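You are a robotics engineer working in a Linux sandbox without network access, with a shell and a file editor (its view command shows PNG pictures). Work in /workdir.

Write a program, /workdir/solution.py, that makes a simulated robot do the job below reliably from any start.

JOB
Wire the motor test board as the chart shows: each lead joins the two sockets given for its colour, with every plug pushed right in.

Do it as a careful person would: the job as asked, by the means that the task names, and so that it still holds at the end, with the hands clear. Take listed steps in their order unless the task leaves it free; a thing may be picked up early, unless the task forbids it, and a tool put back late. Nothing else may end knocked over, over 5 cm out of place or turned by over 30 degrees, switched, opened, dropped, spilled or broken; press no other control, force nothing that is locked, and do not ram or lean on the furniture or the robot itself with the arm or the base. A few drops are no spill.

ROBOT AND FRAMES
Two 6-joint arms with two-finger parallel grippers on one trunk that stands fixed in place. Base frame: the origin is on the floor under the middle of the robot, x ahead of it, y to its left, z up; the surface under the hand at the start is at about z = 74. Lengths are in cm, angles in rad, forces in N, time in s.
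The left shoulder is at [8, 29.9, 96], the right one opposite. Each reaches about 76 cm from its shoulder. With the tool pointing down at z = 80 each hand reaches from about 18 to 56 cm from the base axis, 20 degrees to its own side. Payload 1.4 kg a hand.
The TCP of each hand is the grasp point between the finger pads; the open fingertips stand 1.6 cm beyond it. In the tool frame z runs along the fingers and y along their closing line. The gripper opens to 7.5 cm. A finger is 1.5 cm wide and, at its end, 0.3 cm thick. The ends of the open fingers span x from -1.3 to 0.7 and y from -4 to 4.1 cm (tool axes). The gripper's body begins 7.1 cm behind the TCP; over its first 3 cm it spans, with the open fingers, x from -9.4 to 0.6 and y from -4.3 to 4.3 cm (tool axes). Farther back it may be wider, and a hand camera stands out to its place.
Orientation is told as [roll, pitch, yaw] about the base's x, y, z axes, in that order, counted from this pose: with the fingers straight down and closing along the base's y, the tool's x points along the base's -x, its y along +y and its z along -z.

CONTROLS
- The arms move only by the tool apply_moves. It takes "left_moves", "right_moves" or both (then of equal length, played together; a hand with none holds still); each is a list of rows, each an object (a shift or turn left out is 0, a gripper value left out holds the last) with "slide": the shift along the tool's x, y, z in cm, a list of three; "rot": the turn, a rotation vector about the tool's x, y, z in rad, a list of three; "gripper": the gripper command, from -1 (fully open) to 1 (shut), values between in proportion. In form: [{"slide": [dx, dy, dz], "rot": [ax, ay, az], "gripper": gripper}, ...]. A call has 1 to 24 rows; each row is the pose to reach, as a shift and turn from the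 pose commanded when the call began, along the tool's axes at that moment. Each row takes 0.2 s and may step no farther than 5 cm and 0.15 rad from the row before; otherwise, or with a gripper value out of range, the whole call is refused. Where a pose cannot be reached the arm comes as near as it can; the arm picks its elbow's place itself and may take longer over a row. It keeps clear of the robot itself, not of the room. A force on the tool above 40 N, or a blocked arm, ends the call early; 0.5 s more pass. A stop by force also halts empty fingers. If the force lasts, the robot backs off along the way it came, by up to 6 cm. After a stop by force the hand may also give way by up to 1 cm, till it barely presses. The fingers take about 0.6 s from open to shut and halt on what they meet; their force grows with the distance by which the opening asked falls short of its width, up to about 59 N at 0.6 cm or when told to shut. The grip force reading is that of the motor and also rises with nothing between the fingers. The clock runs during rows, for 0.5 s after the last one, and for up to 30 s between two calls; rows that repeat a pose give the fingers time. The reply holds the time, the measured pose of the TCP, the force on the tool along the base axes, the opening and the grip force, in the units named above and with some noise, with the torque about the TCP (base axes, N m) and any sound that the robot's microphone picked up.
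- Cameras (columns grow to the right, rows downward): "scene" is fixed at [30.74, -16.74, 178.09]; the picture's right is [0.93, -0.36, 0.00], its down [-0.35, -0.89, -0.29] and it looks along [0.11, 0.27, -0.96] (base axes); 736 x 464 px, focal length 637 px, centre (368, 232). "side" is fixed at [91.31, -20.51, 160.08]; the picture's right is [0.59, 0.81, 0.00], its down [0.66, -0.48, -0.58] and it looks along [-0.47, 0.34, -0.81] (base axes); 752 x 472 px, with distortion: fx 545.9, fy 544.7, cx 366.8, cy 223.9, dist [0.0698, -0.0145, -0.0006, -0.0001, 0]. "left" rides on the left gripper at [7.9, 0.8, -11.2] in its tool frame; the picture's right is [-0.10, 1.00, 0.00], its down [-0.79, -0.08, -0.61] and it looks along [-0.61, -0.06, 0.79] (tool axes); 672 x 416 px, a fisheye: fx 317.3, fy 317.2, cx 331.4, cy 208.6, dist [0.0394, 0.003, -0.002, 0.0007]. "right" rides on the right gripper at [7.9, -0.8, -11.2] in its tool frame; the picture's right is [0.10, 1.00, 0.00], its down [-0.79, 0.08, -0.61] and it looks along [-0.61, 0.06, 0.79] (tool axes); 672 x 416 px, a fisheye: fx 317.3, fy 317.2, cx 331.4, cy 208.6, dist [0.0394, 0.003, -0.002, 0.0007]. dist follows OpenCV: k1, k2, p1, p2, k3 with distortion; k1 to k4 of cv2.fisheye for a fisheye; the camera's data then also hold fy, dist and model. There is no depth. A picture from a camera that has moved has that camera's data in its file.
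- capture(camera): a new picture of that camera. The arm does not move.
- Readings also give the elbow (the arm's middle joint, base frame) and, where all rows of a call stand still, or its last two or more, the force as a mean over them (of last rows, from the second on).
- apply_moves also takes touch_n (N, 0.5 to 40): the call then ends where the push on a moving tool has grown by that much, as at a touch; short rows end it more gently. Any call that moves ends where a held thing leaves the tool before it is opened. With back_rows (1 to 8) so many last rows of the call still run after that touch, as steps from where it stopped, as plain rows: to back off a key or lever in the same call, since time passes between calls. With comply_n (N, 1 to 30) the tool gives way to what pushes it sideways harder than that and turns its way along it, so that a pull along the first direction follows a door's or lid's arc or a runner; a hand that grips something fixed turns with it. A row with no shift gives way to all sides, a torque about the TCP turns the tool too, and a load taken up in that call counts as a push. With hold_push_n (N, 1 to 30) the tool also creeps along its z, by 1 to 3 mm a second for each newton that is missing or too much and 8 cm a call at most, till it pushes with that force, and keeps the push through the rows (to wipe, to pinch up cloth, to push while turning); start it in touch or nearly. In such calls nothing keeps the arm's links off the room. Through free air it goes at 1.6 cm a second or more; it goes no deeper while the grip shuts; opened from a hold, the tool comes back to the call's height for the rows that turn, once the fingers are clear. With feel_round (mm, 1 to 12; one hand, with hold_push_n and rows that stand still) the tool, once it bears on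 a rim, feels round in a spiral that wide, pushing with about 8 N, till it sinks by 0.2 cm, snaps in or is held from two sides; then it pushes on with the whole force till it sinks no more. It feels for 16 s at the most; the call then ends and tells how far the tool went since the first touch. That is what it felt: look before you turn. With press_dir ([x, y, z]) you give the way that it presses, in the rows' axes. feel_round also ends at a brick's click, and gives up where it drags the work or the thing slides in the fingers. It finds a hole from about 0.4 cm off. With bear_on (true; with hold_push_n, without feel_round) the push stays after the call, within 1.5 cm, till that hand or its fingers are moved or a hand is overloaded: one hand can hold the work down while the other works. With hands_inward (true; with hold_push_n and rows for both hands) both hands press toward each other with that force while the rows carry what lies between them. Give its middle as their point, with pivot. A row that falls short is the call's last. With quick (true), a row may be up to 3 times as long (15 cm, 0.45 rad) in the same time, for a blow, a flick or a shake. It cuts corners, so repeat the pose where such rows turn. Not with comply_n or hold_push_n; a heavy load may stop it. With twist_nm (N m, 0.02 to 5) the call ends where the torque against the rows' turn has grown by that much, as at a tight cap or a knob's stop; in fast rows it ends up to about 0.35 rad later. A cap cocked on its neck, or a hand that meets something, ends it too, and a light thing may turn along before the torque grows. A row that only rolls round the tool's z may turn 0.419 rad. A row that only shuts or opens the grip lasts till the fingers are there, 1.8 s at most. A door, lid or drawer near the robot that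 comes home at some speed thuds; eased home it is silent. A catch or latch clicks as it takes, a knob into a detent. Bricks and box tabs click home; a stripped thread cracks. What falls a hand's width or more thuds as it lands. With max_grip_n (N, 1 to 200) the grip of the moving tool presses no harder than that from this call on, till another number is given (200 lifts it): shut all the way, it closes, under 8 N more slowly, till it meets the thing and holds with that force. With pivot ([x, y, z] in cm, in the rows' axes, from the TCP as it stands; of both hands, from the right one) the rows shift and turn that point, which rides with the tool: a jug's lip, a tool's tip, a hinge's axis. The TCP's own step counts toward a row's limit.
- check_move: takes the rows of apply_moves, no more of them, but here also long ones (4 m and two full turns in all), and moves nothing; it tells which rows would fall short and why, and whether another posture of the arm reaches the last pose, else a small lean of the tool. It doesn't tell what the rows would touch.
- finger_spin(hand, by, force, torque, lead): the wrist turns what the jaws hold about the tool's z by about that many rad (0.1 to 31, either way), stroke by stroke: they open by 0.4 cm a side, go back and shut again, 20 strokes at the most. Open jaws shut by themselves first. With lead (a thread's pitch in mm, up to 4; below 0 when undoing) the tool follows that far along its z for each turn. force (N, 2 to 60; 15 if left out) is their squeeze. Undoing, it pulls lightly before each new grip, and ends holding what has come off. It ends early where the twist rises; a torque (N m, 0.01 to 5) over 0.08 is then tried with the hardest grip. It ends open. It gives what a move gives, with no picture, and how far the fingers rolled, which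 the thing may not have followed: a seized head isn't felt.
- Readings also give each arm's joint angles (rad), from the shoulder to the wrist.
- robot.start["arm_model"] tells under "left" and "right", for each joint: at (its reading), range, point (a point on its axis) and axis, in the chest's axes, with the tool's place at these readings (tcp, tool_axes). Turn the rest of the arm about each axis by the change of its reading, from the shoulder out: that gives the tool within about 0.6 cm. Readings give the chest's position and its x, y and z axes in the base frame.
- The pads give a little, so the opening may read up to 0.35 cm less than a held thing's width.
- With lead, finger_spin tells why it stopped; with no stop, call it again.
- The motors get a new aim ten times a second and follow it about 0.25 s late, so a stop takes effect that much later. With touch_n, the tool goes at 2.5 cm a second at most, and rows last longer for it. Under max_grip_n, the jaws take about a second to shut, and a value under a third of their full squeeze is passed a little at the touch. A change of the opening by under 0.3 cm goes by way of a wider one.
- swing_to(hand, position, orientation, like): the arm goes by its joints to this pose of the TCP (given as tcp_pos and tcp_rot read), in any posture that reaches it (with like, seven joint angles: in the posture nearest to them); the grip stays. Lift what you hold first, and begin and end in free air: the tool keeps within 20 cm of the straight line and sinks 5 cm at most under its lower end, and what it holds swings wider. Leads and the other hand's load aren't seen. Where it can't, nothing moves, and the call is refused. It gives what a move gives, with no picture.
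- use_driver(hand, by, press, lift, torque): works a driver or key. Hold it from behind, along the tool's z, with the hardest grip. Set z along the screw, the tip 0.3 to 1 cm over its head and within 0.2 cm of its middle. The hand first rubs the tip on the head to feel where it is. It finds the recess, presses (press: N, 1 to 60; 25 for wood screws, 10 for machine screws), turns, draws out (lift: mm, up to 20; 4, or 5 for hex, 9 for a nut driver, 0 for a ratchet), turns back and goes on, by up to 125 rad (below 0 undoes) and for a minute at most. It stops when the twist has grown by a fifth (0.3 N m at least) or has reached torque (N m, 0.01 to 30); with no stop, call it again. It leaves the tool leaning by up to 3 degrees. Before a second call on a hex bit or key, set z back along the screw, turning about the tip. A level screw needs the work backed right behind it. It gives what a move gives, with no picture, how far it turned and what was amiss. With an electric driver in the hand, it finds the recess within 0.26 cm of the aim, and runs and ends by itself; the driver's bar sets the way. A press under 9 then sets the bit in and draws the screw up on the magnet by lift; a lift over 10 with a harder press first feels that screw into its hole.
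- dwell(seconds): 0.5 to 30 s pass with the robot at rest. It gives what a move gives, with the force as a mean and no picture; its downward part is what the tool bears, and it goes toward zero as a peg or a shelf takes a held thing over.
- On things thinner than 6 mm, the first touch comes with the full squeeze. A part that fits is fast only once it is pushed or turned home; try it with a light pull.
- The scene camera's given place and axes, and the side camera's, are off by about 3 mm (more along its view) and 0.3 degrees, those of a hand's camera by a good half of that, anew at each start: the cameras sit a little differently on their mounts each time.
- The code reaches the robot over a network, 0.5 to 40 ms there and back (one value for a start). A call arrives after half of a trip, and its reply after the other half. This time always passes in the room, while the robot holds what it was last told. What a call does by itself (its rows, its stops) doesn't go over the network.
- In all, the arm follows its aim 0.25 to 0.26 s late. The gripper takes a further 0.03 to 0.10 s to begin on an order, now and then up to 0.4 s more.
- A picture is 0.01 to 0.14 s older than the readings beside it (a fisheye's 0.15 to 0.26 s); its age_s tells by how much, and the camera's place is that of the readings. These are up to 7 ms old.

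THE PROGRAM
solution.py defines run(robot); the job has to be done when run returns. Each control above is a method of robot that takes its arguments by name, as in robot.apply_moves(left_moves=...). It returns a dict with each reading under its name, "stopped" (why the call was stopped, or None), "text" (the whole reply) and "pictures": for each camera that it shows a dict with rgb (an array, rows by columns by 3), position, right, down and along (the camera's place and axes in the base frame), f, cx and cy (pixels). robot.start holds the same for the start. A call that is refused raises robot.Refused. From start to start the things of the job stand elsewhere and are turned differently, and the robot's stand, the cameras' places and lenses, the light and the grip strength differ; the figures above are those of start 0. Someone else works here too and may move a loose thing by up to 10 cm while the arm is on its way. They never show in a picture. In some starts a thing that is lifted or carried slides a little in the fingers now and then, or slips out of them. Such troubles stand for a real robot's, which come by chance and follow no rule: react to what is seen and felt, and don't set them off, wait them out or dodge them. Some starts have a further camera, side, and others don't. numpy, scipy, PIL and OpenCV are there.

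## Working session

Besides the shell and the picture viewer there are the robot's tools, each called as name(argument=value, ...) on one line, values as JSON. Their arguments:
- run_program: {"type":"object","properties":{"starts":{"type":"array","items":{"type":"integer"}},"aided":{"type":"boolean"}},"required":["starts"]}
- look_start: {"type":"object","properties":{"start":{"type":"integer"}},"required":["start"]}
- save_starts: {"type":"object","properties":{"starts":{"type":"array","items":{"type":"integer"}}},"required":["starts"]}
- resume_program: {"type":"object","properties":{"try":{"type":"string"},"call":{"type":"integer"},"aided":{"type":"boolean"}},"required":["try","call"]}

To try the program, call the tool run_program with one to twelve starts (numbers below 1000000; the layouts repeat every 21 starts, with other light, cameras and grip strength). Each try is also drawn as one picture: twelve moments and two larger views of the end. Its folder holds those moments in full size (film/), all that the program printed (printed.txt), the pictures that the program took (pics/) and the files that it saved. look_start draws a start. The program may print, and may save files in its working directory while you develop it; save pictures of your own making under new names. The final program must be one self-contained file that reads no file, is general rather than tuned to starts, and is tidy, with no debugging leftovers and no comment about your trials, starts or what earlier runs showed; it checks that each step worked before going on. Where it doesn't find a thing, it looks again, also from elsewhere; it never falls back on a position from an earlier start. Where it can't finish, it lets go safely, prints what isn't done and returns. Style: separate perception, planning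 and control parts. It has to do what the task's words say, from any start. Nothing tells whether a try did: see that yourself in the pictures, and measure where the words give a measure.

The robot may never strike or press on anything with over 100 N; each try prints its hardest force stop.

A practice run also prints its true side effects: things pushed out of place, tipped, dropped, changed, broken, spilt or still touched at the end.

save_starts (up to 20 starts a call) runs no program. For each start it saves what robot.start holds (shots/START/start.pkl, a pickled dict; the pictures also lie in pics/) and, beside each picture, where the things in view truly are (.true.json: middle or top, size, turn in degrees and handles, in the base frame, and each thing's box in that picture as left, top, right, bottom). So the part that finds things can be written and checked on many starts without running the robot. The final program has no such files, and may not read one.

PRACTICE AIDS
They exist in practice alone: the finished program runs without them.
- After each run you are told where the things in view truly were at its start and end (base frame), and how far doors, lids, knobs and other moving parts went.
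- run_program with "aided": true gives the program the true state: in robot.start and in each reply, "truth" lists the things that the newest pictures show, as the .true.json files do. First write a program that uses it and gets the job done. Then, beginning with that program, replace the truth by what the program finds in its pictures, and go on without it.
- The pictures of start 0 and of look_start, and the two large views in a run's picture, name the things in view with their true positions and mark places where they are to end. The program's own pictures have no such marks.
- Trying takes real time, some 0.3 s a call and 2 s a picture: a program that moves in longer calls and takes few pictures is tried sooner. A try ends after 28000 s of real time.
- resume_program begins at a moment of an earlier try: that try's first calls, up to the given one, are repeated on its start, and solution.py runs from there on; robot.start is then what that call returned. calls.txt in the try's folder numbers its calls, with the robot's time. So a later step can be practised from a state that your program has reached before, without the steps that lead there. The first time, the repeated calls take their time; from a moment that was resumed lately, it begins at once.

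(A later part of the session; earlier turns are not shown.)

```bash
cd /workdir; cat src/21_board.py src/22_plugs.py
```

```text
# ----------------------------------------------------------------------------------------------
# Perception: the board
# ----------------------------------------------------------------------------------------------

PAINTS = ((210, 205, 172), (50, 49, 47), (163, 163, 161), (80, 110, 140), (225, 148, 40))
LETTER_WIDTHS = {"E": 0.667, "F": 0.611, "I": 0.278, "M": 0.833, "O": 0.778, "S": 0.667,
                 "T": 0.611, "W": 0.944, "Y": 0.667, "+": 0.55, "-": 0.5}
SKETCH_STEP, SKETCH_CORNER = 0.05, np.array([4.5, 25.0])  # cm a pixel; the back left corner


def draw_word(canvas, word, x, y, size, room, ink):
    """Bold capitals, centred on a point of the board; size and room in cm."""
    widths = np.array([LETTER_WIDTHS.get(letter, 0.722) for letter in word])
    size = min(size, room / widths.sum())
    left = y + size * widths.sum() / 2
    for letter, width in zip(word, widths * size):
        glyph = np.zeros((220, 220), np.uint8)
        cv2.putText(glyph, letter, (30, 170), cv2.FONT_HERSHEY_SIMPLEX, 5, 255, 24)
        u, v, w, h = cv2.boundingRect(glyph)
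        margin = size * (0.06 if letter in "BEFHINMRU" else 0.025)
        low, high = {"+": (-0.23, 0.27), "-": (0.04, 0.26)}.get(letter, (-0.36, 0.36))
        v0, u0 = np.round((SKETCH_CORNER - (x + high * size, left - margin)) / SKETCH_STEP).astype(int)
        v1, u1 = np.round((SKETCH_CORNER - (x + low * size, left - width + margin)) / SKETCH_STEP).astype(int)
        cover = cv2.resize(glyph[v:v + h, u:u + w], (u1 - u0, v1 - v0), interpolation=cv2.INTER_AREA)
        canvas[v0:v1, u0:u1] += (cover[..., None] / 255) * (ink - canvas[v0:v1, u0:u1])
        left -= width


def sketch_board():
    """The modules' tops from above: red, green, blue and where that much is known."""
    x, y = np.meshgrid(SKETCH_CORNER[0] - SKETCH_STEP * (np.arange(170) + 0.5),
                       SKETCH_CORNER[1] - SKETCH_STEP * (np.arange(1000) + 0.5), indexing="ij")
    canvas, known = np.full(x.shape + (3,), 55.0), np.zeros(x.shape)
    for k, (name, marks, paint) in enumerate(zip(MODULES, TERMINALS, PAINTS)):
        middle = SOCKETS[2 * k:2 * k + 2, 1].mean()
        top = (np.abs(y - middle) < 4.2) & (x > -3.0)
        canvas[top], known[top & (x < 3.8)] = paint, 255
        ink = np.full(3, 25.0 if paint[0] > 200 else 240.0)
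        draw_word(canvas, name, 2.82, middle, 1.8, 7.1, ink)
        for socket, mark, ring in zip(SOCKETS[2 * k:], marks, ((180, 55, 50), (40, 40, 38))):
            draw_word(canvas, mark, -1.82, socket[1], 1.8 if mark.isalpha() else 2.3, 2.9, ink)
            radius = np.hypot(x, y - socket[1])
            for limit, colour in ((0.76, (225, 220, 210)), (0.65, ring), (0.2, (20, 18, 18))):
                canvas[radius < limit] = colour
    return cv2.GaussianBlur(np.dstack([canvas, known]).astype(np.float32), (0, 0), 1.0)


class BoardEye:
    """Matches a sketch of the board to pictures."""

    # Patches of the sketch: x, y and their half sizes.
    WHOLE = [(0.4, y, 3.4, 4.2) for y in SOCKETS[:, 1].reshape(5, 2).mean(1)]
    FINE = ([(0, y, 1.05, 1.2) for y in SOCKETS[:, 1]] + [(-1.85, y, 0.9, 1.7) for y in SOCKETS[:, 1]]
            + [(2.8, y + d, 0.95, 1.35) for _, y, _, _ in WHOLE for d in (2.4, 0, -2.4)])

    def __init__(self):
        self.sketch = sketch_board()

    def _draw(self, view, board):
        """The sketch as this camera would see it."""
        camera = board.inv() * view.pose
        rays = view.fine_rays() @ camera.R.T.astype(np.float32)
        reach = np.float32(camera.p[2]) / np.maximum(-rays[..., 2:], 1e-4)
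        spots = (np.float32(SKETCH_CORNER - camera.p[:2]) - rays[..., :2] * reach) / SKETCH_STEP - 0.5
        drawn = cv2.remap(self.sketch, np.clip(spots[..., ::-1], -9, 9999), None, cv2.INTER_LINEAR)
        drawn = cv2.resize(drawn, view.rgb.shape[1::-1], interpolation=cv2.INTER_AREA)
        known = ((drawn[..., 3] > 250) & ~view.hidden).astype(np.float32)
        return cv2.GaussianBlur(np.ascontiguousarray(drawn[..., :3]), (0, 0), 0.7), known

    def _match(self, view, board, patches, radius, least):
        """Board points of the patches that are found within a radius (pixels), and their pixels."""
        drawn, known = self._draw(view, board)
        photo = cv2.copyMakeBorder(view.rgb.astype(np.float32), *[radius] * 4, cv2.BORDER_REPLICATE)
        points, pixels = [], []
        for x, y, dx, dy in patches:
            outline = view.project(board.out([(x + a * dx, y + b * dy, 0) for a, b in
                                              ((1, 1), (1, -1), (-1, -1), (-1, 1))]))
            u0, v0 = np.maximum(np.floor(outline.min(0)), 0).astype(int)
            u1, v1 = np.minimum(np.ceil(outline.max(0)) + 1, view.rgb.shape[1::-1]).astype(int)
            if min(u1 - u0, v1 - v0) < 4:
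                continue
            mask = np.zeros((v1 - v0, u1 - u0), np.float32)
            cv2.fillConvexPoly(mask, np.round(outline - (u0, v0)).astype(np.int32), 1.0)
            mask *= known[v0:v1, u0:u1]
            if mask.sum() < max(40, 0.5 * cv2.contourArea(outline.astype(np.float32))):
                continue
            scores = np.nan_to_num(cv2.matchTemplate(
                photo[v0:v1 + 2 * radius, u0:u1 + 2 * radius], drawn[v0:v1, u0:u1],
                cv2.TM_CCOEFF_NORMED, mask=mask), nan=0, posinf=0, neginf=0)
            shift = peak_of(scores, least)
            if shift is not None:
                points.append((x, y, 0))
                pixels.append(view.project(board.out(points[-1])) + shift - radius)
        return np.reshape(points, (-1, 3)), np.reshape(pixels, (-1, 2))

    def locate(self, view):
        """The board's pose from a picture of all of it, and how many patches bear it out."""
        x, y = np.meshgrid(np.arange(75, 25, -0.25), np.arange(55, -55, -0.25), indexing="ij")
        small = cv2.resize(self.sketch[15:150, :, :3], None, fx=0.2, fy=0.2, interpolation=cv2.INTER_AREA)
        best, board = -1, None
        for yaw in np.arange(-24, 25, 2) * DEG:
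            frame = Pose((BENCH_Z + PANEL_HEIGHT) * UP, turn(yaw * UP))
            flat = view.sample(frame.out(np.dstack([x, y, 0 * x]))).astype(np.float32)
            _, score, _, (u, v) = cv2.minMaxLoc(cv2.matchTemplate(flat, small, cv2.TM_CCOEFF_NORMED))
            if score > best:
                corner = np.r_[SKETCH_CORNER - (15 * SKETCH_STEP + 0.125, 0.125), 0]
                best, board = score, frame * Pose(np.array([x[v, u], y[v, u], 0]) - corner, np.eye(3))
        for radius in (5, 3):
            points, pixels = self._match(view, board, self.FINE, radius, 0.5)
            if len(points) < 8:
                return board, 0
            fit = least_squares(lambda d: (view.project(board.moved(np.r_[d[:2], 0, 0, 0, d[2]]).out(points))
                                           - pixels).ravel(), np.zeros(3), loss="cauchy")
            board = board.moved(np.r_[fit.x[:2], 0, 0, 0, fit.x[2]])
        return board, int((norm(fit.fun.reshape(-1, 2)) < 1.2).sum())

    def fix(self, view, board, doubt):
        """The view with its camera where the board shows it to be, or None. The doubt scales how
        far that may be from where it is thought to be."""
        spread = np.array([0.4] * 3 + [0.015] * 3) * doubt
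        twist, seen = np.zeros(6), view
        stages = ((self.WHOLE, int(14 * doubt), 0.4, 3.0), (self.FINE, 7, 0.55, 0.8), (self.FINE, 3, 0.55, 0.35))
        for patches, radius, least, noise in stages:
            points, pixels = self._match(seen, board, patches, radius, least)
            if not len(points):
                continue

            def errors(d):
                e = (view.at(view.pose.moved(d)).project(board.out(points)) - pixels) / noise
                size = norm(e)[:, None] + 1e-9
                return np.r_[(e * np.sqrt(4 * np.log1p(size ** 2 / 4)) / size).ravel(), d / spread]
            fit = least_squares(errors, twist, x_scale=spread)
            twist, seen = fit.x, view.at(view.pose.moved(fit.x))
        good = norm(seen.project(board.out(points)) - pixels) < 1.0
        seen.dev = (points, pixels, good)  #DEV
        return seen if good.sum() >= 7 and np.ptp(points[good, 0]) > 1 else None


def peak_of(scores, least):
    """Column and row of the best score, to a part of a pixel; None if it is poor or at the rim."""
    _, best, _, (u, v) = cv2.minMaxLoc(scores)
    if best < least or not (0 < u < scores.shape[1] - 1 and 0 < v < scores.shape[0] - 1):
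        return None
    return np.array([at + 0.5 * (a - c) / (a - 2 * b + c - 1e-9)
                     for at, (a, b, c) in ((u, scores[v, u - 1:u + 2]), (v, scores[v - 1:v + 2, u]))])


# ----------------------------------------------------------------------------------------------
# Perception: plugs
# ----------------------------------------------------------------------------------------------

# For each coloured lead: hue, its tolerance (degrees) and the saturation at which it begins.
HUES = {"red": (4, 15, 0.2), "yellow": (54, 13, 0.3), "green": (130, 45, 0.13), "blue": (224, 17, 0.15)}
COLOURS = (*HUES, "black")


def ramp(x, low, high):
    return np.clip((x - low) / (high - low), 0, 1)


@dataclass
class Plug:
    """A plug: the middle of its body, the way its pin points, and how well the pictures match."""
    colour: str
    centre: np.ndarray
    axis: np.ndarray
    score: float = 0.0

    @property
    def tip(self):
        return self.centre + PIN_TIP * self.axis

    def seen_from(self, frame):
        return Plug(self.colour, frame.into(self.centre), self.axis @ frame.R, self.score)

    def carried_by(self, frame):
        return Plug(self.colour, frame.out(self.centre), frame.R @ self.axis, self.score)


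class Evidence:
    """For each pixel of a view, how much it looks like each lead and like a bright pin (0 to 1)."""

    def __init__(self, view, distance):
        self.view, self.maps, self._votes = view, {}, {}
        scale = view.focal[0] / distance  # pixels a cm
        rgb = view.rgb.astype(np.float32)
        hue, saturation, value = cv2.split(cv2.cvtColor(rgb, cv2.COLOR_RGB2HSV))
        chroma, coloured = saturation * value, 0
        near = np.ones((2 * int(0.35 * scale) + 1,) * 2)
        for colour, (middle, width, least) in HUES.items():
            like = np.exp(-(((hue - middle + 180) % 360 - 180) / width) ** 4) \
                * ramp(chroma / (value + 12), least, least + 0.15)
            strength = like * chroma
            self.maps[colour] = ramp(strength / (cv2.dilate(strength, near) + 6), 0.15, 0.7)
            coloured = np.maximum(coloured, like)
        plain = 1 - cv2.dilate(coloured, np.ones((3, 3)))
        ratio = self._against_ground(rgb, plain * ~view.hidden, scale)
        lighter, cooler = ratio.mean(axis=2), cv2.GaussianBlur(ratio[..., 2] - ratio[..., 0], (0, 0), 0.7)
        self.maps["black"] = np.maximum(ramp(-lighter, 0.08, 0.45), ramp(cooler, 0.04, 0.12)) * plain
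        self.maps["pin"] = ramp(lighter, 0.05, 0.45) * plain

    @staticmethod
    def _against_ground(rgb, usable, scale):
        """The logarithm of each pixel over the ground round it."""
        size, level = rgb.shape[1::-1], np.log(rgb + 8)
        weight = usable
        for layer, tolerance in ((level.mean(axis=2) - 4.2, 0.15), (level[..., 2] - level[..., 0], 0.08)):
            coded = np.clip(128 + 80 * layer[::4, ::4], 0, 255).astype(np.uint8)
            usual = (cv2.resize(cv2.medianBlur(coded, 2 * int(scale) + 1), size) - 127.5) / 80
            weight = weight * np.exp(-((layer - usual) / tolerance) ** 2)
        weight = (weight + 1e-3).astype(np.float32)[..., None]
        small = cv2.resize(np.dstack([level * weight, weight]), None, fx=0.25, fy=0.25, interpolation=cv2.INTER_AREA)
        ground = cv2.resize(cv2.GaussianBlur(small, (0, 0), 0.4 * scale), size)
        return level - ground[..., :3] / ground[..., 3:]

    def votes(self, colour):
        """Three layers: for (0.5) or against (-0.5) the lead, the same for a pin, and in view."""
        if colour not in self._votes:
            layers = np.dstack([self.maps[colour] - 0.5, self.maps["pin"] - 0.5, np.ones_like(self.maps["pin"])])
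            self._votes[colour] = (layers * ~self.view.hidden[..., None]).astype(np.float32)
        return self._votes[colour]


def edge_weights(outline, blur, where):
    """Weights just inside (adding up to 1) and just outside (to -1) of a signed distance's zero."""
    w = -outline * np.exp(-0.5 * (outline / blur) ** 2) * where
    return np.where(w > 0, w / w[w > 0].sum(), -w / w[w < 0].sum()).astype(np.float32)


def plug_parts(along, across):
    """Weights over a plug's picture for its two sides, front, shoulders, tail and pin."""
    end, off = BODY_LENGTH / 2, np.abs(across)
    flank, within = off - BODY_WIDTH / 2 - 0.05, np.abs(along) < end - 0.1
    return np.array([
        edge_weights(flank, 0.3, within & (across > 0.15)),
        edge_weights(flank, 0.3, within & (across < -0.15)),
        edge_weights(along - end, 0.4, off < 0.6),
        edge_weights(-along - end, 0.35, (off > 0.4) & (off < 0.65)),
        edge_weights(off - np.interp(along, (-2.6, -1.5), (0.26, 0.45)), 0.3, (along < -1.7) & (along > -3.5)),
        edge_weights(off - 0.24, 0.25, (along > end + 0.3) & (along < PIN_TIP))])


class PlugEye:
    """Finds plugs and fits their poses to several views at once."""

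    ALONG, ACROSS = np.arange(-3.4, 3.3, 0.2), np.arange(-1.4, 1.41, 0.175)
    SHARES = np.array([0.22, 0.22, 0.22, 0.08, 0.13, 0.13])  # of the parts, in a plug's score
    STEP = 0.2  # cm a pixel, of the plan in which plugs are sought

    def __init__(self):
        self.parts = plug_parts(*np.meshgrid(self.ALONG, self.ACROSS, indexing="ij")).reshape(6, -1).T
        u, v = np.meshgrid(*[np.arange(-19, 20) * self.STEP] * 2, indexing="ij")
        self.yaws = np.arange(32) * np.pi / 16
        self.filters = [plug_parts(u * np.cos(a) + v * np.sin(a), v * np.cos(a) - u * np.sin(a))
                        * self.SHARES[:, None, None].astype(np.float32) for a in self.yaws]

    def scores(self, evidence, colour, centres, axes):
        """For each pose and part, how well one view bears it out (1 at best) and how much of it is
        in view."""
        view = evidence.view
        sight = unit(centres - view.pose.p)
        side = cross(axes, sight)
        slant = np.minimum(np.abs((axes * sight).sum(1)) / (norm(side) + 1e-6), 1.5)
        along = self.ALONG + 0.5 * slant[:, None] * np.interp(
            self.ALONG, (-2.6, -1.5, 1.5, 3.1), (0, -1, 1, 0))
        spine = view.project(centres[:, None] + along[..., None] * axes[:, None])
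        rib = (view.project(centres + 0.5 * unit(side)) - view.project(centres - 0.5 * unit(side)))
        uv = (spine[:, :, None] + self.ACROSS[:, None] * rib[:, None, None]).reshape(len(centres), -1, 2)
        votes = cv2.remap(evidence.votes(colour), uv.astype(np.float32), None, cv2.INTER_LINEAR)
        return (np.c_[votes[..., 0] @ self.parts[:, :5], votes[..., 1] @ self.parts[:, 5]],
                votes[..., 2] @ np.abs(self.parts) / 2)

    def _joint(self, evidences, colour, centres, axes):
        """Sharper views count for more."""
        total, seen = 0, 0
        for evidence in evidences:
            weight = min(evidence.view.focal[0] / norm(centres[0] - evidence.view.pose.p), 16) ** 2
            score, part = self.scores(evidence, colour, centres, axes)
            total, seen = total + weight * score, seen + weight * part
        return total, seen

    def fit(self, evidences, colour, poses_of, spread, cost=None, rounds=9, tries=90):
        """The best plug among those that poses_of makes of small numbers, of about this spread."""
        random = np.random.default_rng(0)
        middle, scatter = np.zeros(len(spread)), np.diag(np.square(spread, dtype=float))
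        scale = max(self._joint(evidences, colour, *poses_of(middle[None]))[1][0] @ self.SHARES, 30.0)
        for _ in range(rounds):
            trials = random.multivariate_normal(middle, scatter, tries)
            centres, axes = poses_of(trials)
            value = self._joint(evidences, colour, centres, axes)[0] @ self.SHARES / scale
            value = value - (cost(centres, axes) if cost else 0)
            best = trials[np.argsort(-value)[:tries // 6]]
            middle, scatter = best.mean(0), 0.3 * scatter + 0.9 * np.cov(best.T)
        centres, axes = poses_of(middle[None])
        total, seen = self._joint(evidences, colour, centres, axes)
        parts = total[0] / np.maximum(seen[0], 30.0)
        plug = Plug(colour, centres[0], axes[0], float(parts @ self.SHARES + parts[[0, 1, 2, 4]].min()) / 2)
        plug.parts = parts  #DEV
        return plug

    def refine(self, evidences, plug, reach=0.25, rise=0.25):
        """A loose plug's pose near a guess; where the views leave it open, it lies level and low."""
        side = unit(cross(UP, plug.axis))

        def poses_of(x):
            return plug.centre + x[:, :3], unit(plug.axis + x[:, 3:4] * side + x[:, 4:] * cross(plug.axis, side))

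        def cost(centres, axes):
            lift = centres[:, 2] - LYING_Z
            sunk = np.maximum(np.abs(axes[:, 2]) * BODY_LENGTH / 2 - lift, 0)
            return 0.04 * np.minimum(np.abs(lift), 1) + 0.15 * np.abs(axes[:, 2]) + 0.5 * sunk
        return self.fit(evidences, plug.colour, poses_of, [reach, reach, rise, 0.12, 0.4 * rise], cost)

    def plan(self, evidences, colour, points):
        """The views' mean votes at a grid of points."""
        total = sum(evidence.view.sample(points, evidence.votes(colour))
                    * (evidence.view.focal[0] / norm(points - evidence.view.pose.p)[..., None]) ** 2
                    for evidence in evidences)
        return (total[..., :2] / np.maximum(total[..., 2:], 10)).astype(np.float32)

    def search(self, evidences, colour, frame, low, high, count):
        """The likeliest plugs in a rectangle of a level frame, at its height."""
        x, y = np.meshgrid(np.arange(low[0], high[0], self.STEP), np.arange(low[1], high[1], self.STEP),
                           indexing="ij")
        points = frame.out(np.dstack([x, y, 0 * x]))
        plan = self.plan(evidences, colour, points)
        responses = np.array([cv2.filter2D(plan[..., 0], -1, f[:5].sum(0)) + cv2.filter2D(plan[..., 1], -1, f[5])
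                              for f in self.filters])
        best, found = responses.max(axis=0), []
        for _ in range(count):
            i, j = np.unravel_index(best.argmax(), best.shape)
            if best[i, j] < 0.17:
                break
            axis = frame.R @ heading(self.yaws[responses[:, i, j].argmax()])
            found.append(max((self.refine(evidences, Plug(colour, points[i, j], way)) for way in (axis, -axis)),
                             key=lambda plug: plug.score))
            best[norm(points - points[i, j]) < 2.2] = 0
        return sorted(found, key=lambda plug: -plug.score)
```

```bash
cd /workdir; cat src/30_kinematics.py src/40_planning.py src/50_control.py
```

```text
# ----------------------------------------------------------------------------------------------
# The arms: kinematics and the error of their readings
# ----------------------------------------------------------------------------------------------

JOINTS = [0, 1, 3, 4, 5, 6]
HAND_BALLS = np.array([(-0.3, 0, 0.3, 2), (-1.5, 0, -2.8, 3), (-1.8, 2, -7.5, 3.4), (-1.8, -2, -7.5, 3.4),
                       (-6.8, 2, -7.5, 3.4), (-6.8, -2, -7.5, 3.4), (-4.4, 0, -13, 4), (3, 0, -12, 2),
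                       (*CAMERA_IN_TOOL, 2.5)])
JOINT_STIFFNESS = np.array([300.0, 350.0, 300.0, 11.0, 11.0, 10.0])  # N m / rad


class Chain:
    """Forward and inverse kinematics of one arm, as its motors tell them."""

    def __init__(self, model, chest):
        self.rest = np.array(model["at"])[JOINTS]
        self.low, self.high = np.array(model["range"])[JOINTS].T
        self.points = chest.out(np.array(model["point"])[JOINTS])
        self.axes = unit(np.array(model["axis"])[JOINTS]) @ chest.R.T
        self.tool = chest * Pose(model["tcp"], orthonormal(np.array(model["tool_axes"]).T))

    def frames(self, q):
        """The tool's pose, and a point and the axis of each joint."""
        R, t = np.eye(3), np.zeros(3)
        points, axes = np.empty((6, 3)), np.empty((6, 3))
        for j in range(6):
            points[j], axes[j] = R @ self.points[j] + t, R @ self.axes[j]
            step = turn(self.axes[j] * (q[j] - self.rest[j]))
            t = t + R @ (self.points[j] - step @ self.points[j])
            R = R @ step
        return Pose(t, R) * self.tool, points, axes

    def forward(self, q):
        return self.frames(q)[0]

    def jacobian(self, q, point=np.zeros(3)):
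        """Of a point given in the tool frame."""
        tool, points, axes = self.frames(q)
        return np.vstack([cross(axes, tool.out(point) - points).T, axes.T])

    def inverse(self, goal, q, margin=0.0):
        """Joint angles near q that reach the goal, and by how much they miss it."""
        q, weight = np.array(q, float), np.array([1, 1, 1, 20, 20, 20])
        for _ in range(40):
            tool, points, axes = self.frames(q)
            error = np.r_[goal.p - tool.p, cv2.Rodrigues(goal.R @ tool.R.T)[0].ravel()] * weight
            if norm(error) < 0.004:
                break
            J = np.vstack([cross(axes, tool.p - points).T, 20 * axes.T])
            step = np.linalg.solve(J.T @ J + 0.5 * np.eye(6), J.T @ error)
            new = np.clip(q + step * min(1, 0.5 / np.abs(step).max()),
                          self.low + margin, self.high - margin)
            if np.abs(new - q).max() < 1e-5:
                break
            q = new
        return q, norm(error)

    def posture(self, goal, margin=0.08):
        """Elbow-up joint angles for the goal, clear of the joints' ends, or None."""
        wrist = goal.out([-4.4, 0, -18]) - self.points[0]
        q = np.array([np.arctan2(wrist[1], wrist[0]) * self.axes[0, 2], 0.6, 1.5, 0.6, 1.57, 0.0])
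        tool, _, axes = self.frames(q)
        q[5] = np.clip(turn_of(goal.R @ tool.R.T) @ axes[5], -1.9, 1.9)
        q, miss = self.inverse(goal, q, margin)
        return q if miss < 0.05 and q[2] > 0.35 else None

    def skeleton(self, q):
        """Balls (centres, radii) that hold the arm and its hand."""
        tool, points, _ = self.frames(q)
        links = [a + (b - a) * t for a, b in ((points[1], points[2]), (points[2], points[3]))
                 for t in (0.25, 0.5, 0.75, 1.0)]
        return (np.vstack([links, points[4], tool.out(HAND_BALLS[:, :3])]),
                np.r_[[4.5] * 9, HAND_BALLS[:, 3]])


class Calibration:
    """Learns from looks at the board where a tool truly is for given motor readings."""

    NOISE = np.array([0.15] * 3 + [0.006] * 3)

    def __init__(self, chain):
        self.chain = chain
        self.spread = np.r_[[0.01] * 3, [0.04] * 3, [0.01] * 2, [0.03] * 3, [0.5] * 3, [0.5] * 3,
                            [0.01] * 3]
        self.normal = np.diag(self.spread ** -2.0)
        self.evidence = np.zeros(len(self.spread))
        self.weights = np.zeros(len(self.spread))
        self.latest = None

    def _basis(self, q):
        """Tool twists of joint offsets, of sag under gravity, and of base and tool offsets."""
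        tool, points, axes = self.chain.frames(q)
        J = np.vstack([cross(axes, tool.p - points).T, axes.T])
        lever = cross(tool.out([-4.0, 0, -10.0]) - points, -UP)
        load = np.einsum("ij,ij->i", lever, axes) / np.array([1, 40, 30, 12, 8, 2])
        offsets = np.zeros((6, 9))
        offsets[:3, :3], offsets[:3, 3:6], offsets[3:, 6:] = np.eye(3), tool.R, tool.R
        return np.hstack([J, (J * load)[:, 1:], offsets])

    def add(self, q, twist):
        A = self._basis(q)
        self.normal += A.T @ (A / self.NOISE[:, None] ** 2)
        self.evidence += A.T @ (twist / self.NOISE ** 2)
        self.weights = np.linalg.solve(self.normal, self.evidence)
        self.latest = (np.array(q), twist - A @ self.weights)

    def twist(self, q):
        """From the pose as read to the true one; the latest look counts fully near its posture."""
        twist = self._basis(q) @ self.weights
        if self.latest is not None:
            twist = twist + self.latest[1] * np.exp(-(norm(q - self.latest[0]) / 0.6) ** 2)
        return twist


# ----------------------------------------------------------------------------------------------
# Planning: poses
# ----------------------------------------------------------------------------------------------

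LEAN = 30 * DEG  # of the hand along a lying plug
GRIP_BACK, GRIP_RISE = 0.75, 1.1  # of the TCP, from the middle of the plug
OPENING = 2.5
LOOK_RISE = 4.5  # of the hand over its grasp, for a last look
STATION = np.array([-7.0, 0, 4.0])  # of the pin's tip from its socket, while the plug is measured


def tool_axes(z, x):
    z = unit(z)
    x = unit(x - z * (x @ z))
    return np.array([x, cross(z, x), z]).T


@dataclass(frozen=True)
class Grasp:
    """The hand leans back over the cable, with its camera on the side of the pin. It may be swung
    off the plug's line and heeled over to one side."""
    lean: float = LEAN
    swing: float = 0.0
    heel: float = 0.0

    @property
    def opening(self):
        return OPENING + 0.7 * abs(self.swing)

    @property
    def awkwardness(self):
        return (self.swing / 0.4) ** 2 + (self.heel / 0.25) ** 2 + abs(self.lean - LEAN) / 0.15

    def pose(self, plug):
        axis = turn(self.swing * UP) @ plug.axis
        up = turn(self.heel * axis) @ unit(UP - axis * axis[2])
        R = tool_axes(axis * np.sin(self.lean) - up * np.cos(self.lean), axis)
        pose = Pose(plug.centre - GRIP_BACK * plug.axis + GRIP_RISE * up, R)
        tips = pose.out([finger_points(self.opening, side)[:4] for side in (1, -1)])
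        return pose.shifted(max(0.0, plug.centre[2] - BODY_WIDTH / 2 + 0.1 - tips[..., 2].min()) * UP)


GRASPS = sorted((Grasp(*np.array(angles) * DEG) for angles in itertools.product(
    (30, 26), (0, 10, -10, 20, -20, 30, -30), (0, 8, -8, 16, -16))), key=lambda grasp: grasp.awkwardness)


def upright_pose(held, tip, yaw):
    """The tool's pose in which the held plug points down with its tip at a point."""
    R = tool_axes(-UP, heading(yaw + np.pi / 2)) @ tool_axes(held.axis, LEFT).T
    return Pose(tip - R @ held.tip, R)


def look_pose(eye, target, offset):
    """The tool's pose with its camera at a point, seeing the target this far above the middle."""
    sight = unit(target - eye)
    ahead = unit(sight * (1, 1, 0))
    lean = CAMERA_DIP + offset - np.arcsin(-sight[2])
    R = tool_axes(ahead * np.sin(lean) - UP * np.cos(lean), -ahead * np.cos(lean) - UP * np.sin(lean))
    return Pose(eye - R @ CAMERA_IN_TOOL, R)


@dataclass
class Stop:
    """A true pose of a tool, and the joint angles there."""
    pose: Pose
    q: np.ndarray


# ----------------------------------------------------------------------------------------------
# Planning: room, routes and the order of the work
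# ----------------------------------------------------------------------------------------------

class Planner:
    """Knows the board and what stands in it, and plans for both arms."""

    def __init__(self, arms, board, chart):
        self.arms, self.board, self.chart = arms, board, chart
        self.seated = set()

    @property
    def yaw(self):
        return turn_of(self.board.R)[2]

    def socket(self, index):
        return self.board.out(SOCKETS[index])

    def room(self, pose, opening):
        """The least distance of a hand from the board, the plugs in it and the bench."""
        points = pose.out(hand_points(opening))
        solids = BOARD_SOLIDS + tuple((SOCKETS[i] - (0.8, 0.8, 0), SOCKETS[i] + (0.8, 0.8, 5)) for i in self.seated)
        low, high = np.array(solids).transpose(1, 0, 2)
        fingertips = norm(points - pose.p) < 3.5
        return min(box_distance(self.board.into(points)[:, None], low, high).min(),
                   (points[:, 2] - BENCH_Z + 2.0 * fingertips).min())

    def stop(self, hand, pose, margin=0.08):
        q = self.arms[hand].chain.posture(pose, margin)
        return None if q is None else Stop(pose, q)

    def here(self, hand):
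        return Stop(self.arms[hand].pose, self.arms[hand].q)

    def apart(self, stops):
        """The gap between the two arms."""
        (a, ra), (b, rb) = (self.arms[hand].chain.skeleton(stops[hand].q) for hand in HANDS)
        return (norm(a[:, None] - b) - ra[:, None] - rb).min()

    def route(self, hand, start, goal, opening, stride):
        """Stops, a row apart, on a way that keeps clear of the board. The TCP goes straight, or over
        a hump, while the tool turns as the joints would."""
        chain, best = self.arms[hand].chain, None
        need = min(2.0, self.room(start.pose, opening), self.room(goal.pose, opening)) - 0.2
        s = np.linspace(0, 1, 25)
        joints = start.q + s[:, None] * (goal.q - start.q)
        first, last = (turn_of(stop.pose.R @ chain.forward(stop.q).R.T) for stop in (start, goal))
        turns = [turn(first + t * (last - first)) @ chain.forward(q).R for t, q in zip(s, joints)]
        for hump in (0, 3 * UP, 6 * UP - 2 * AHEAD, 10 * UP - 4 * AHEAD):
            line = start.pose.p + s[:, None] * (goal.pose.p - start.pose.p) + np.sin(np.pi * s)[:, None] * hump
            stops = []
            for p, R, q in zip(line, turns, joints):
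                q, miss = chain.inverse(Pose(p, R), q, 0.05)
                stops.append(Stop(Pose(p, R) if miss < 0.05 else chain.forward(q), q))
            stops[0], stops[-1] = start, goal
            room = min(self.room(stop.pose, opening) for stop in stops)
            if best is None or room > best[0]:
                best = room, stops
            if room >= need:
                break
        return paced(best[1], stride)

    def together(self, routes):
        """The routes, one held back for as long as it takes to keep the arms apart; or None."""
        routes = {hand: routes.get(hand, [self.here(hand)]) for hand in HANDS}
        need = min(3.0, *(self.apart({hand: routes[hand][i] for hand in HANDS}) for i in (0, -1))) - 0.5
        for wait, late in itertools.product((0, 4, 8, 14, 30), HANDS):
            timed = {hand: [route[0]] * wait * (hand == late) + route for hand, route in routes.items()}
            rows = range(max(map(len, timed.values())))
            if all(self.apart({hand: route[min(i, len(route) - 1)] for hand, route in timed.items()}) >= need
                   for i in rows):
                return timed
        return None

    def survey(self, hand, shift=(0, 0, 0)):
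        """High over the leads, looking at them and at the board."""
        for back in (29, 27, 25, 22, 19):
            for height in (33, 30, 27):
                eye = self.board.out(np.array([-back, SIDE[hand] * 15, height]) + shift)
                stop = self.stop(hand, look_pose(eye, eye + self.board.R @ (1, 0, -1), -5 * DEG))
                if stop:
                    return stop
        return self.aside(hand)

    def aside(self, hand):
        return self.stop(hand, Pose((33, SIDE[hand] * 40, 97), TOOL_DOWN))

    def watch(self, hand, target, holder):
        """From beside a held plug, clear of the stops of the arm that holds it."""
        for distance, rise, swing in itertools.product((25, 28, 32), (28, 36), (6, 18, -6)):
            way = turn(SIDE[hand] * swing * DEG * UP) @ self.board.R @ (SIDE[hand] * LEFT)
            eye = target + distance * (way * np.cos(rise * DEG) + UP * np.sin(rise * DEG))
            stop = self.stop(hand, look_pose(eye, target, 17 * DEG))
            if (stop and self.room(stop.pose, OPENING) > 2.0
                    and all(self.apart({hand: stop, OTHER[hand]: other}) > 1.5 for other in holder)):
                return stop
        return None

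    def approach(self, hand, held, index):
        """The way the hand faces when it brings a plug to this socket, or None."""
        for yaw in self.yaw - SIDE[hand] * np.array([0, 10, -10, 20, 30, 40]) * DEG:
            before, home = (upright_pose(held, self.socket(index) + offset, yaw)
                            for offset in (STATION, -PIN_LENGTH * UP))
            if self.stop(hand, before) and self.stop(hand, home, 0.25) and self.room(home, OPENING) > 0:
                return yaw
        return None

    def grasp(self, hand, plug, grasps=GRASPS):
        """The plainest grasp that has room and is in reach, or None."""
        for grasp in grasps:
            pose = grasp.pose(plug)
            if (self.room(pose, grasp.opening) > 0.6 and self.stop(hand, pose)
                    and self.stop(hand, pose.shifted(LOOK_RISE * UP))):
                return grasp
        return None


def paced(stops, stride, swing=0.125):
    """The same way in steps of at most a stride, a swing and a joint's pace; gentle at the ends."""
    twists = [a.pose.twist_to(b.pose) for a, b in zip(stops, stops[1:])]
    effort = np.r_[0, np.cumsum([max(norm(t[:3]) / stride, norm(t[3:]) / swing, np.abs(a.q - b.q).max() / 0.2, 1e-6)
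                                 for t, a, b in zip(twists, stops, stops[1:])])]
    steps = np.r_[0.5, np.ones(int(effort[-1])), 0.5]
    result = [stops[0]]
    for at in np.interp(np.cumsum(steps)[:-1] / steps.sum() * effort[-1], effort, np.arange(len(stops))):
        i, t = int(at), at % 1
        result.append(Stop(stops[i].pose.moved(t * twists[i]), stops[i].q + t * (stops[i + 1].q - stops[i].q)))
    return result + [stops[-1]]


# ----------------------------------------------------------------------------------------------
# Control
# ----------------------------------------------------------------------------------------------

MAX_ROWS = 24


class Trouble(Exception):
    """A step didn't work; the message says what was seen or felt."""


class Arm:
    """The state of one arm: what it reads, what it was told, and where it truly is."""

    def __init__(self, hand, start):
        chest = Pose(start["chest position"], orthonormal(np.array(start["chest axes"]).T))
        self.hand = hand
        self.chain = Chain(start["arm_model"][hand], chest)
        self.calibration = Calibration(self.chain)
        self.update(start)
        self.command = self.read

    def update(self, reply):
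        def reading(name):
            return np.array(reply[f"{self.hand}_{name}"], float)
        self.read = Pose(reading("tcp_pos"),
                         Rotation.from_euler("xyz", reading("tcp_rot")).as_matrix() @ TOOL_DOWN)
        self.q = reading("joint angles")[JOINTS]
        self.opening = float(reading("opening"))
        self.force = reading("mean force" if f"{self.hand}_mean force" in reply else "force")

    @property
    def pose(self):
        return self.read.moved(self.calibration.twist(self.q))

    def as_read(self, goal, q):
        """The reading and the joint angles (near q) at which the tool truly is at the goal."""
        for _ in range(2):
            read = goal.moved(-self.calibration.twist(q))
            q, miss = self.chain.inverse(read, q)
        return read, q, miss

    def pushing(self, read, point, force):
        """The command under which the soft joints rest at this reading while a point of the tool
        pushes with this force."""
        q, _ = self.chain.inverse(read, self.q)
        torque = self.chain.jacobian(q, point)[:3].T @ force / 100
        return read.moved(self.chain.forward(q).twist_to(
            self.chain.forward(q + torque / JOINT_STIFFNESS)))


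def steps_between(a, b, stride, swing=0.13):
    """Poses from a (left out) to b that lie no more than a stride and a swing apart."""
    twist = a.twist_to(b)
    n = int(max(norm(twist[:3]) / stride, norm(twist[3:]) / swing)) + 1
    return [a.moved(twist * (i + 1) / n) for i in range(n)]


class Rig:
    """Both arms and the cameras."""

    def __init__(self, robot):
        self.robot = robot
        self.arms = {hand: Arm(hand, robot.start) for hand in HANDS}
        self.reply = robot.start

    def play(self, tracks, grips=None, rest=0, **options):
        """Command the hands through poses, a row each; returns what was heard on the way."""
        grips, heard = grips or {}, ""
        tracks = {hand: list(tracks.get(hand, [])) or [self.arms[hand].command]
                  for hand in {*tracks, *grips}}
        length = max(map(len, tracks.values())) + rest
        for first in range(0, length, MAX_ROWS):
            rows = range(first, min(first + MAX_ROWS, length))
            parts = {hand: [track[min(i, len(track) - 1)] for i in rows]
                     for hand, track in tracks.items()}
            moves = {f"{hand}_moves": self._rows(hand, part, grips.get(hand))
                     for hand, part in parts.items()}
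            self.reply = self.robot.apply_moves(**moves, **options)
            heard += str(self.reply.get("heard", ""))
            for arm in self.arms.values():
                arm.update(self.reply)
            for hand, part in parts.items():
                self.arms[hand].command = part[-1]
            if self.reply["stopped"] or "out of reach" in self.reply["text"]:
                for hand in parts:
                    self.arms[hand].command = self.arms[hand].read
                print(self.reply["text"])  #DEV
                raise Trouble(f"a move ended early ({self.reply['stopped'] or 'out of reach'})")
        return heard

    def _rows(self, hand, poses, opening):
        origin, rows = self.arms[hand].command.inv(), []
        for pose in poses:
            step = origin * pose
            rows.append({"slide": step.p.tolist(), "rot": turn_of(step.R).tolist()})
            if opening is not None:
                rows[-1]["gripper"] = float(np.clip(1 - 2 * opening / FULL_OPENING, -1, 1))
        return rows

    def nudge(self, hand, goal, stride=1.0, opening=None, rest=0):
        """A short straight move by as much as the tool truly lacks to the goal."""
        arm = self.arms[hand]
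        read = arm.as_read(goal, arm.q)[0]
        command = arm.command.moved(arm.read.twist_to(read))
        grips = None if opening is None else {hand: opening}
        self.play({hand: steps_between(arm.command, command, stride)}, grips, rest)

    def grip(self, hand, opening):
        self.play({}, {hand: opening}, rest=1)

    def picture(self, camera):
        return View(self.robot.capture(camera=camera)["pictures"][camera])
```

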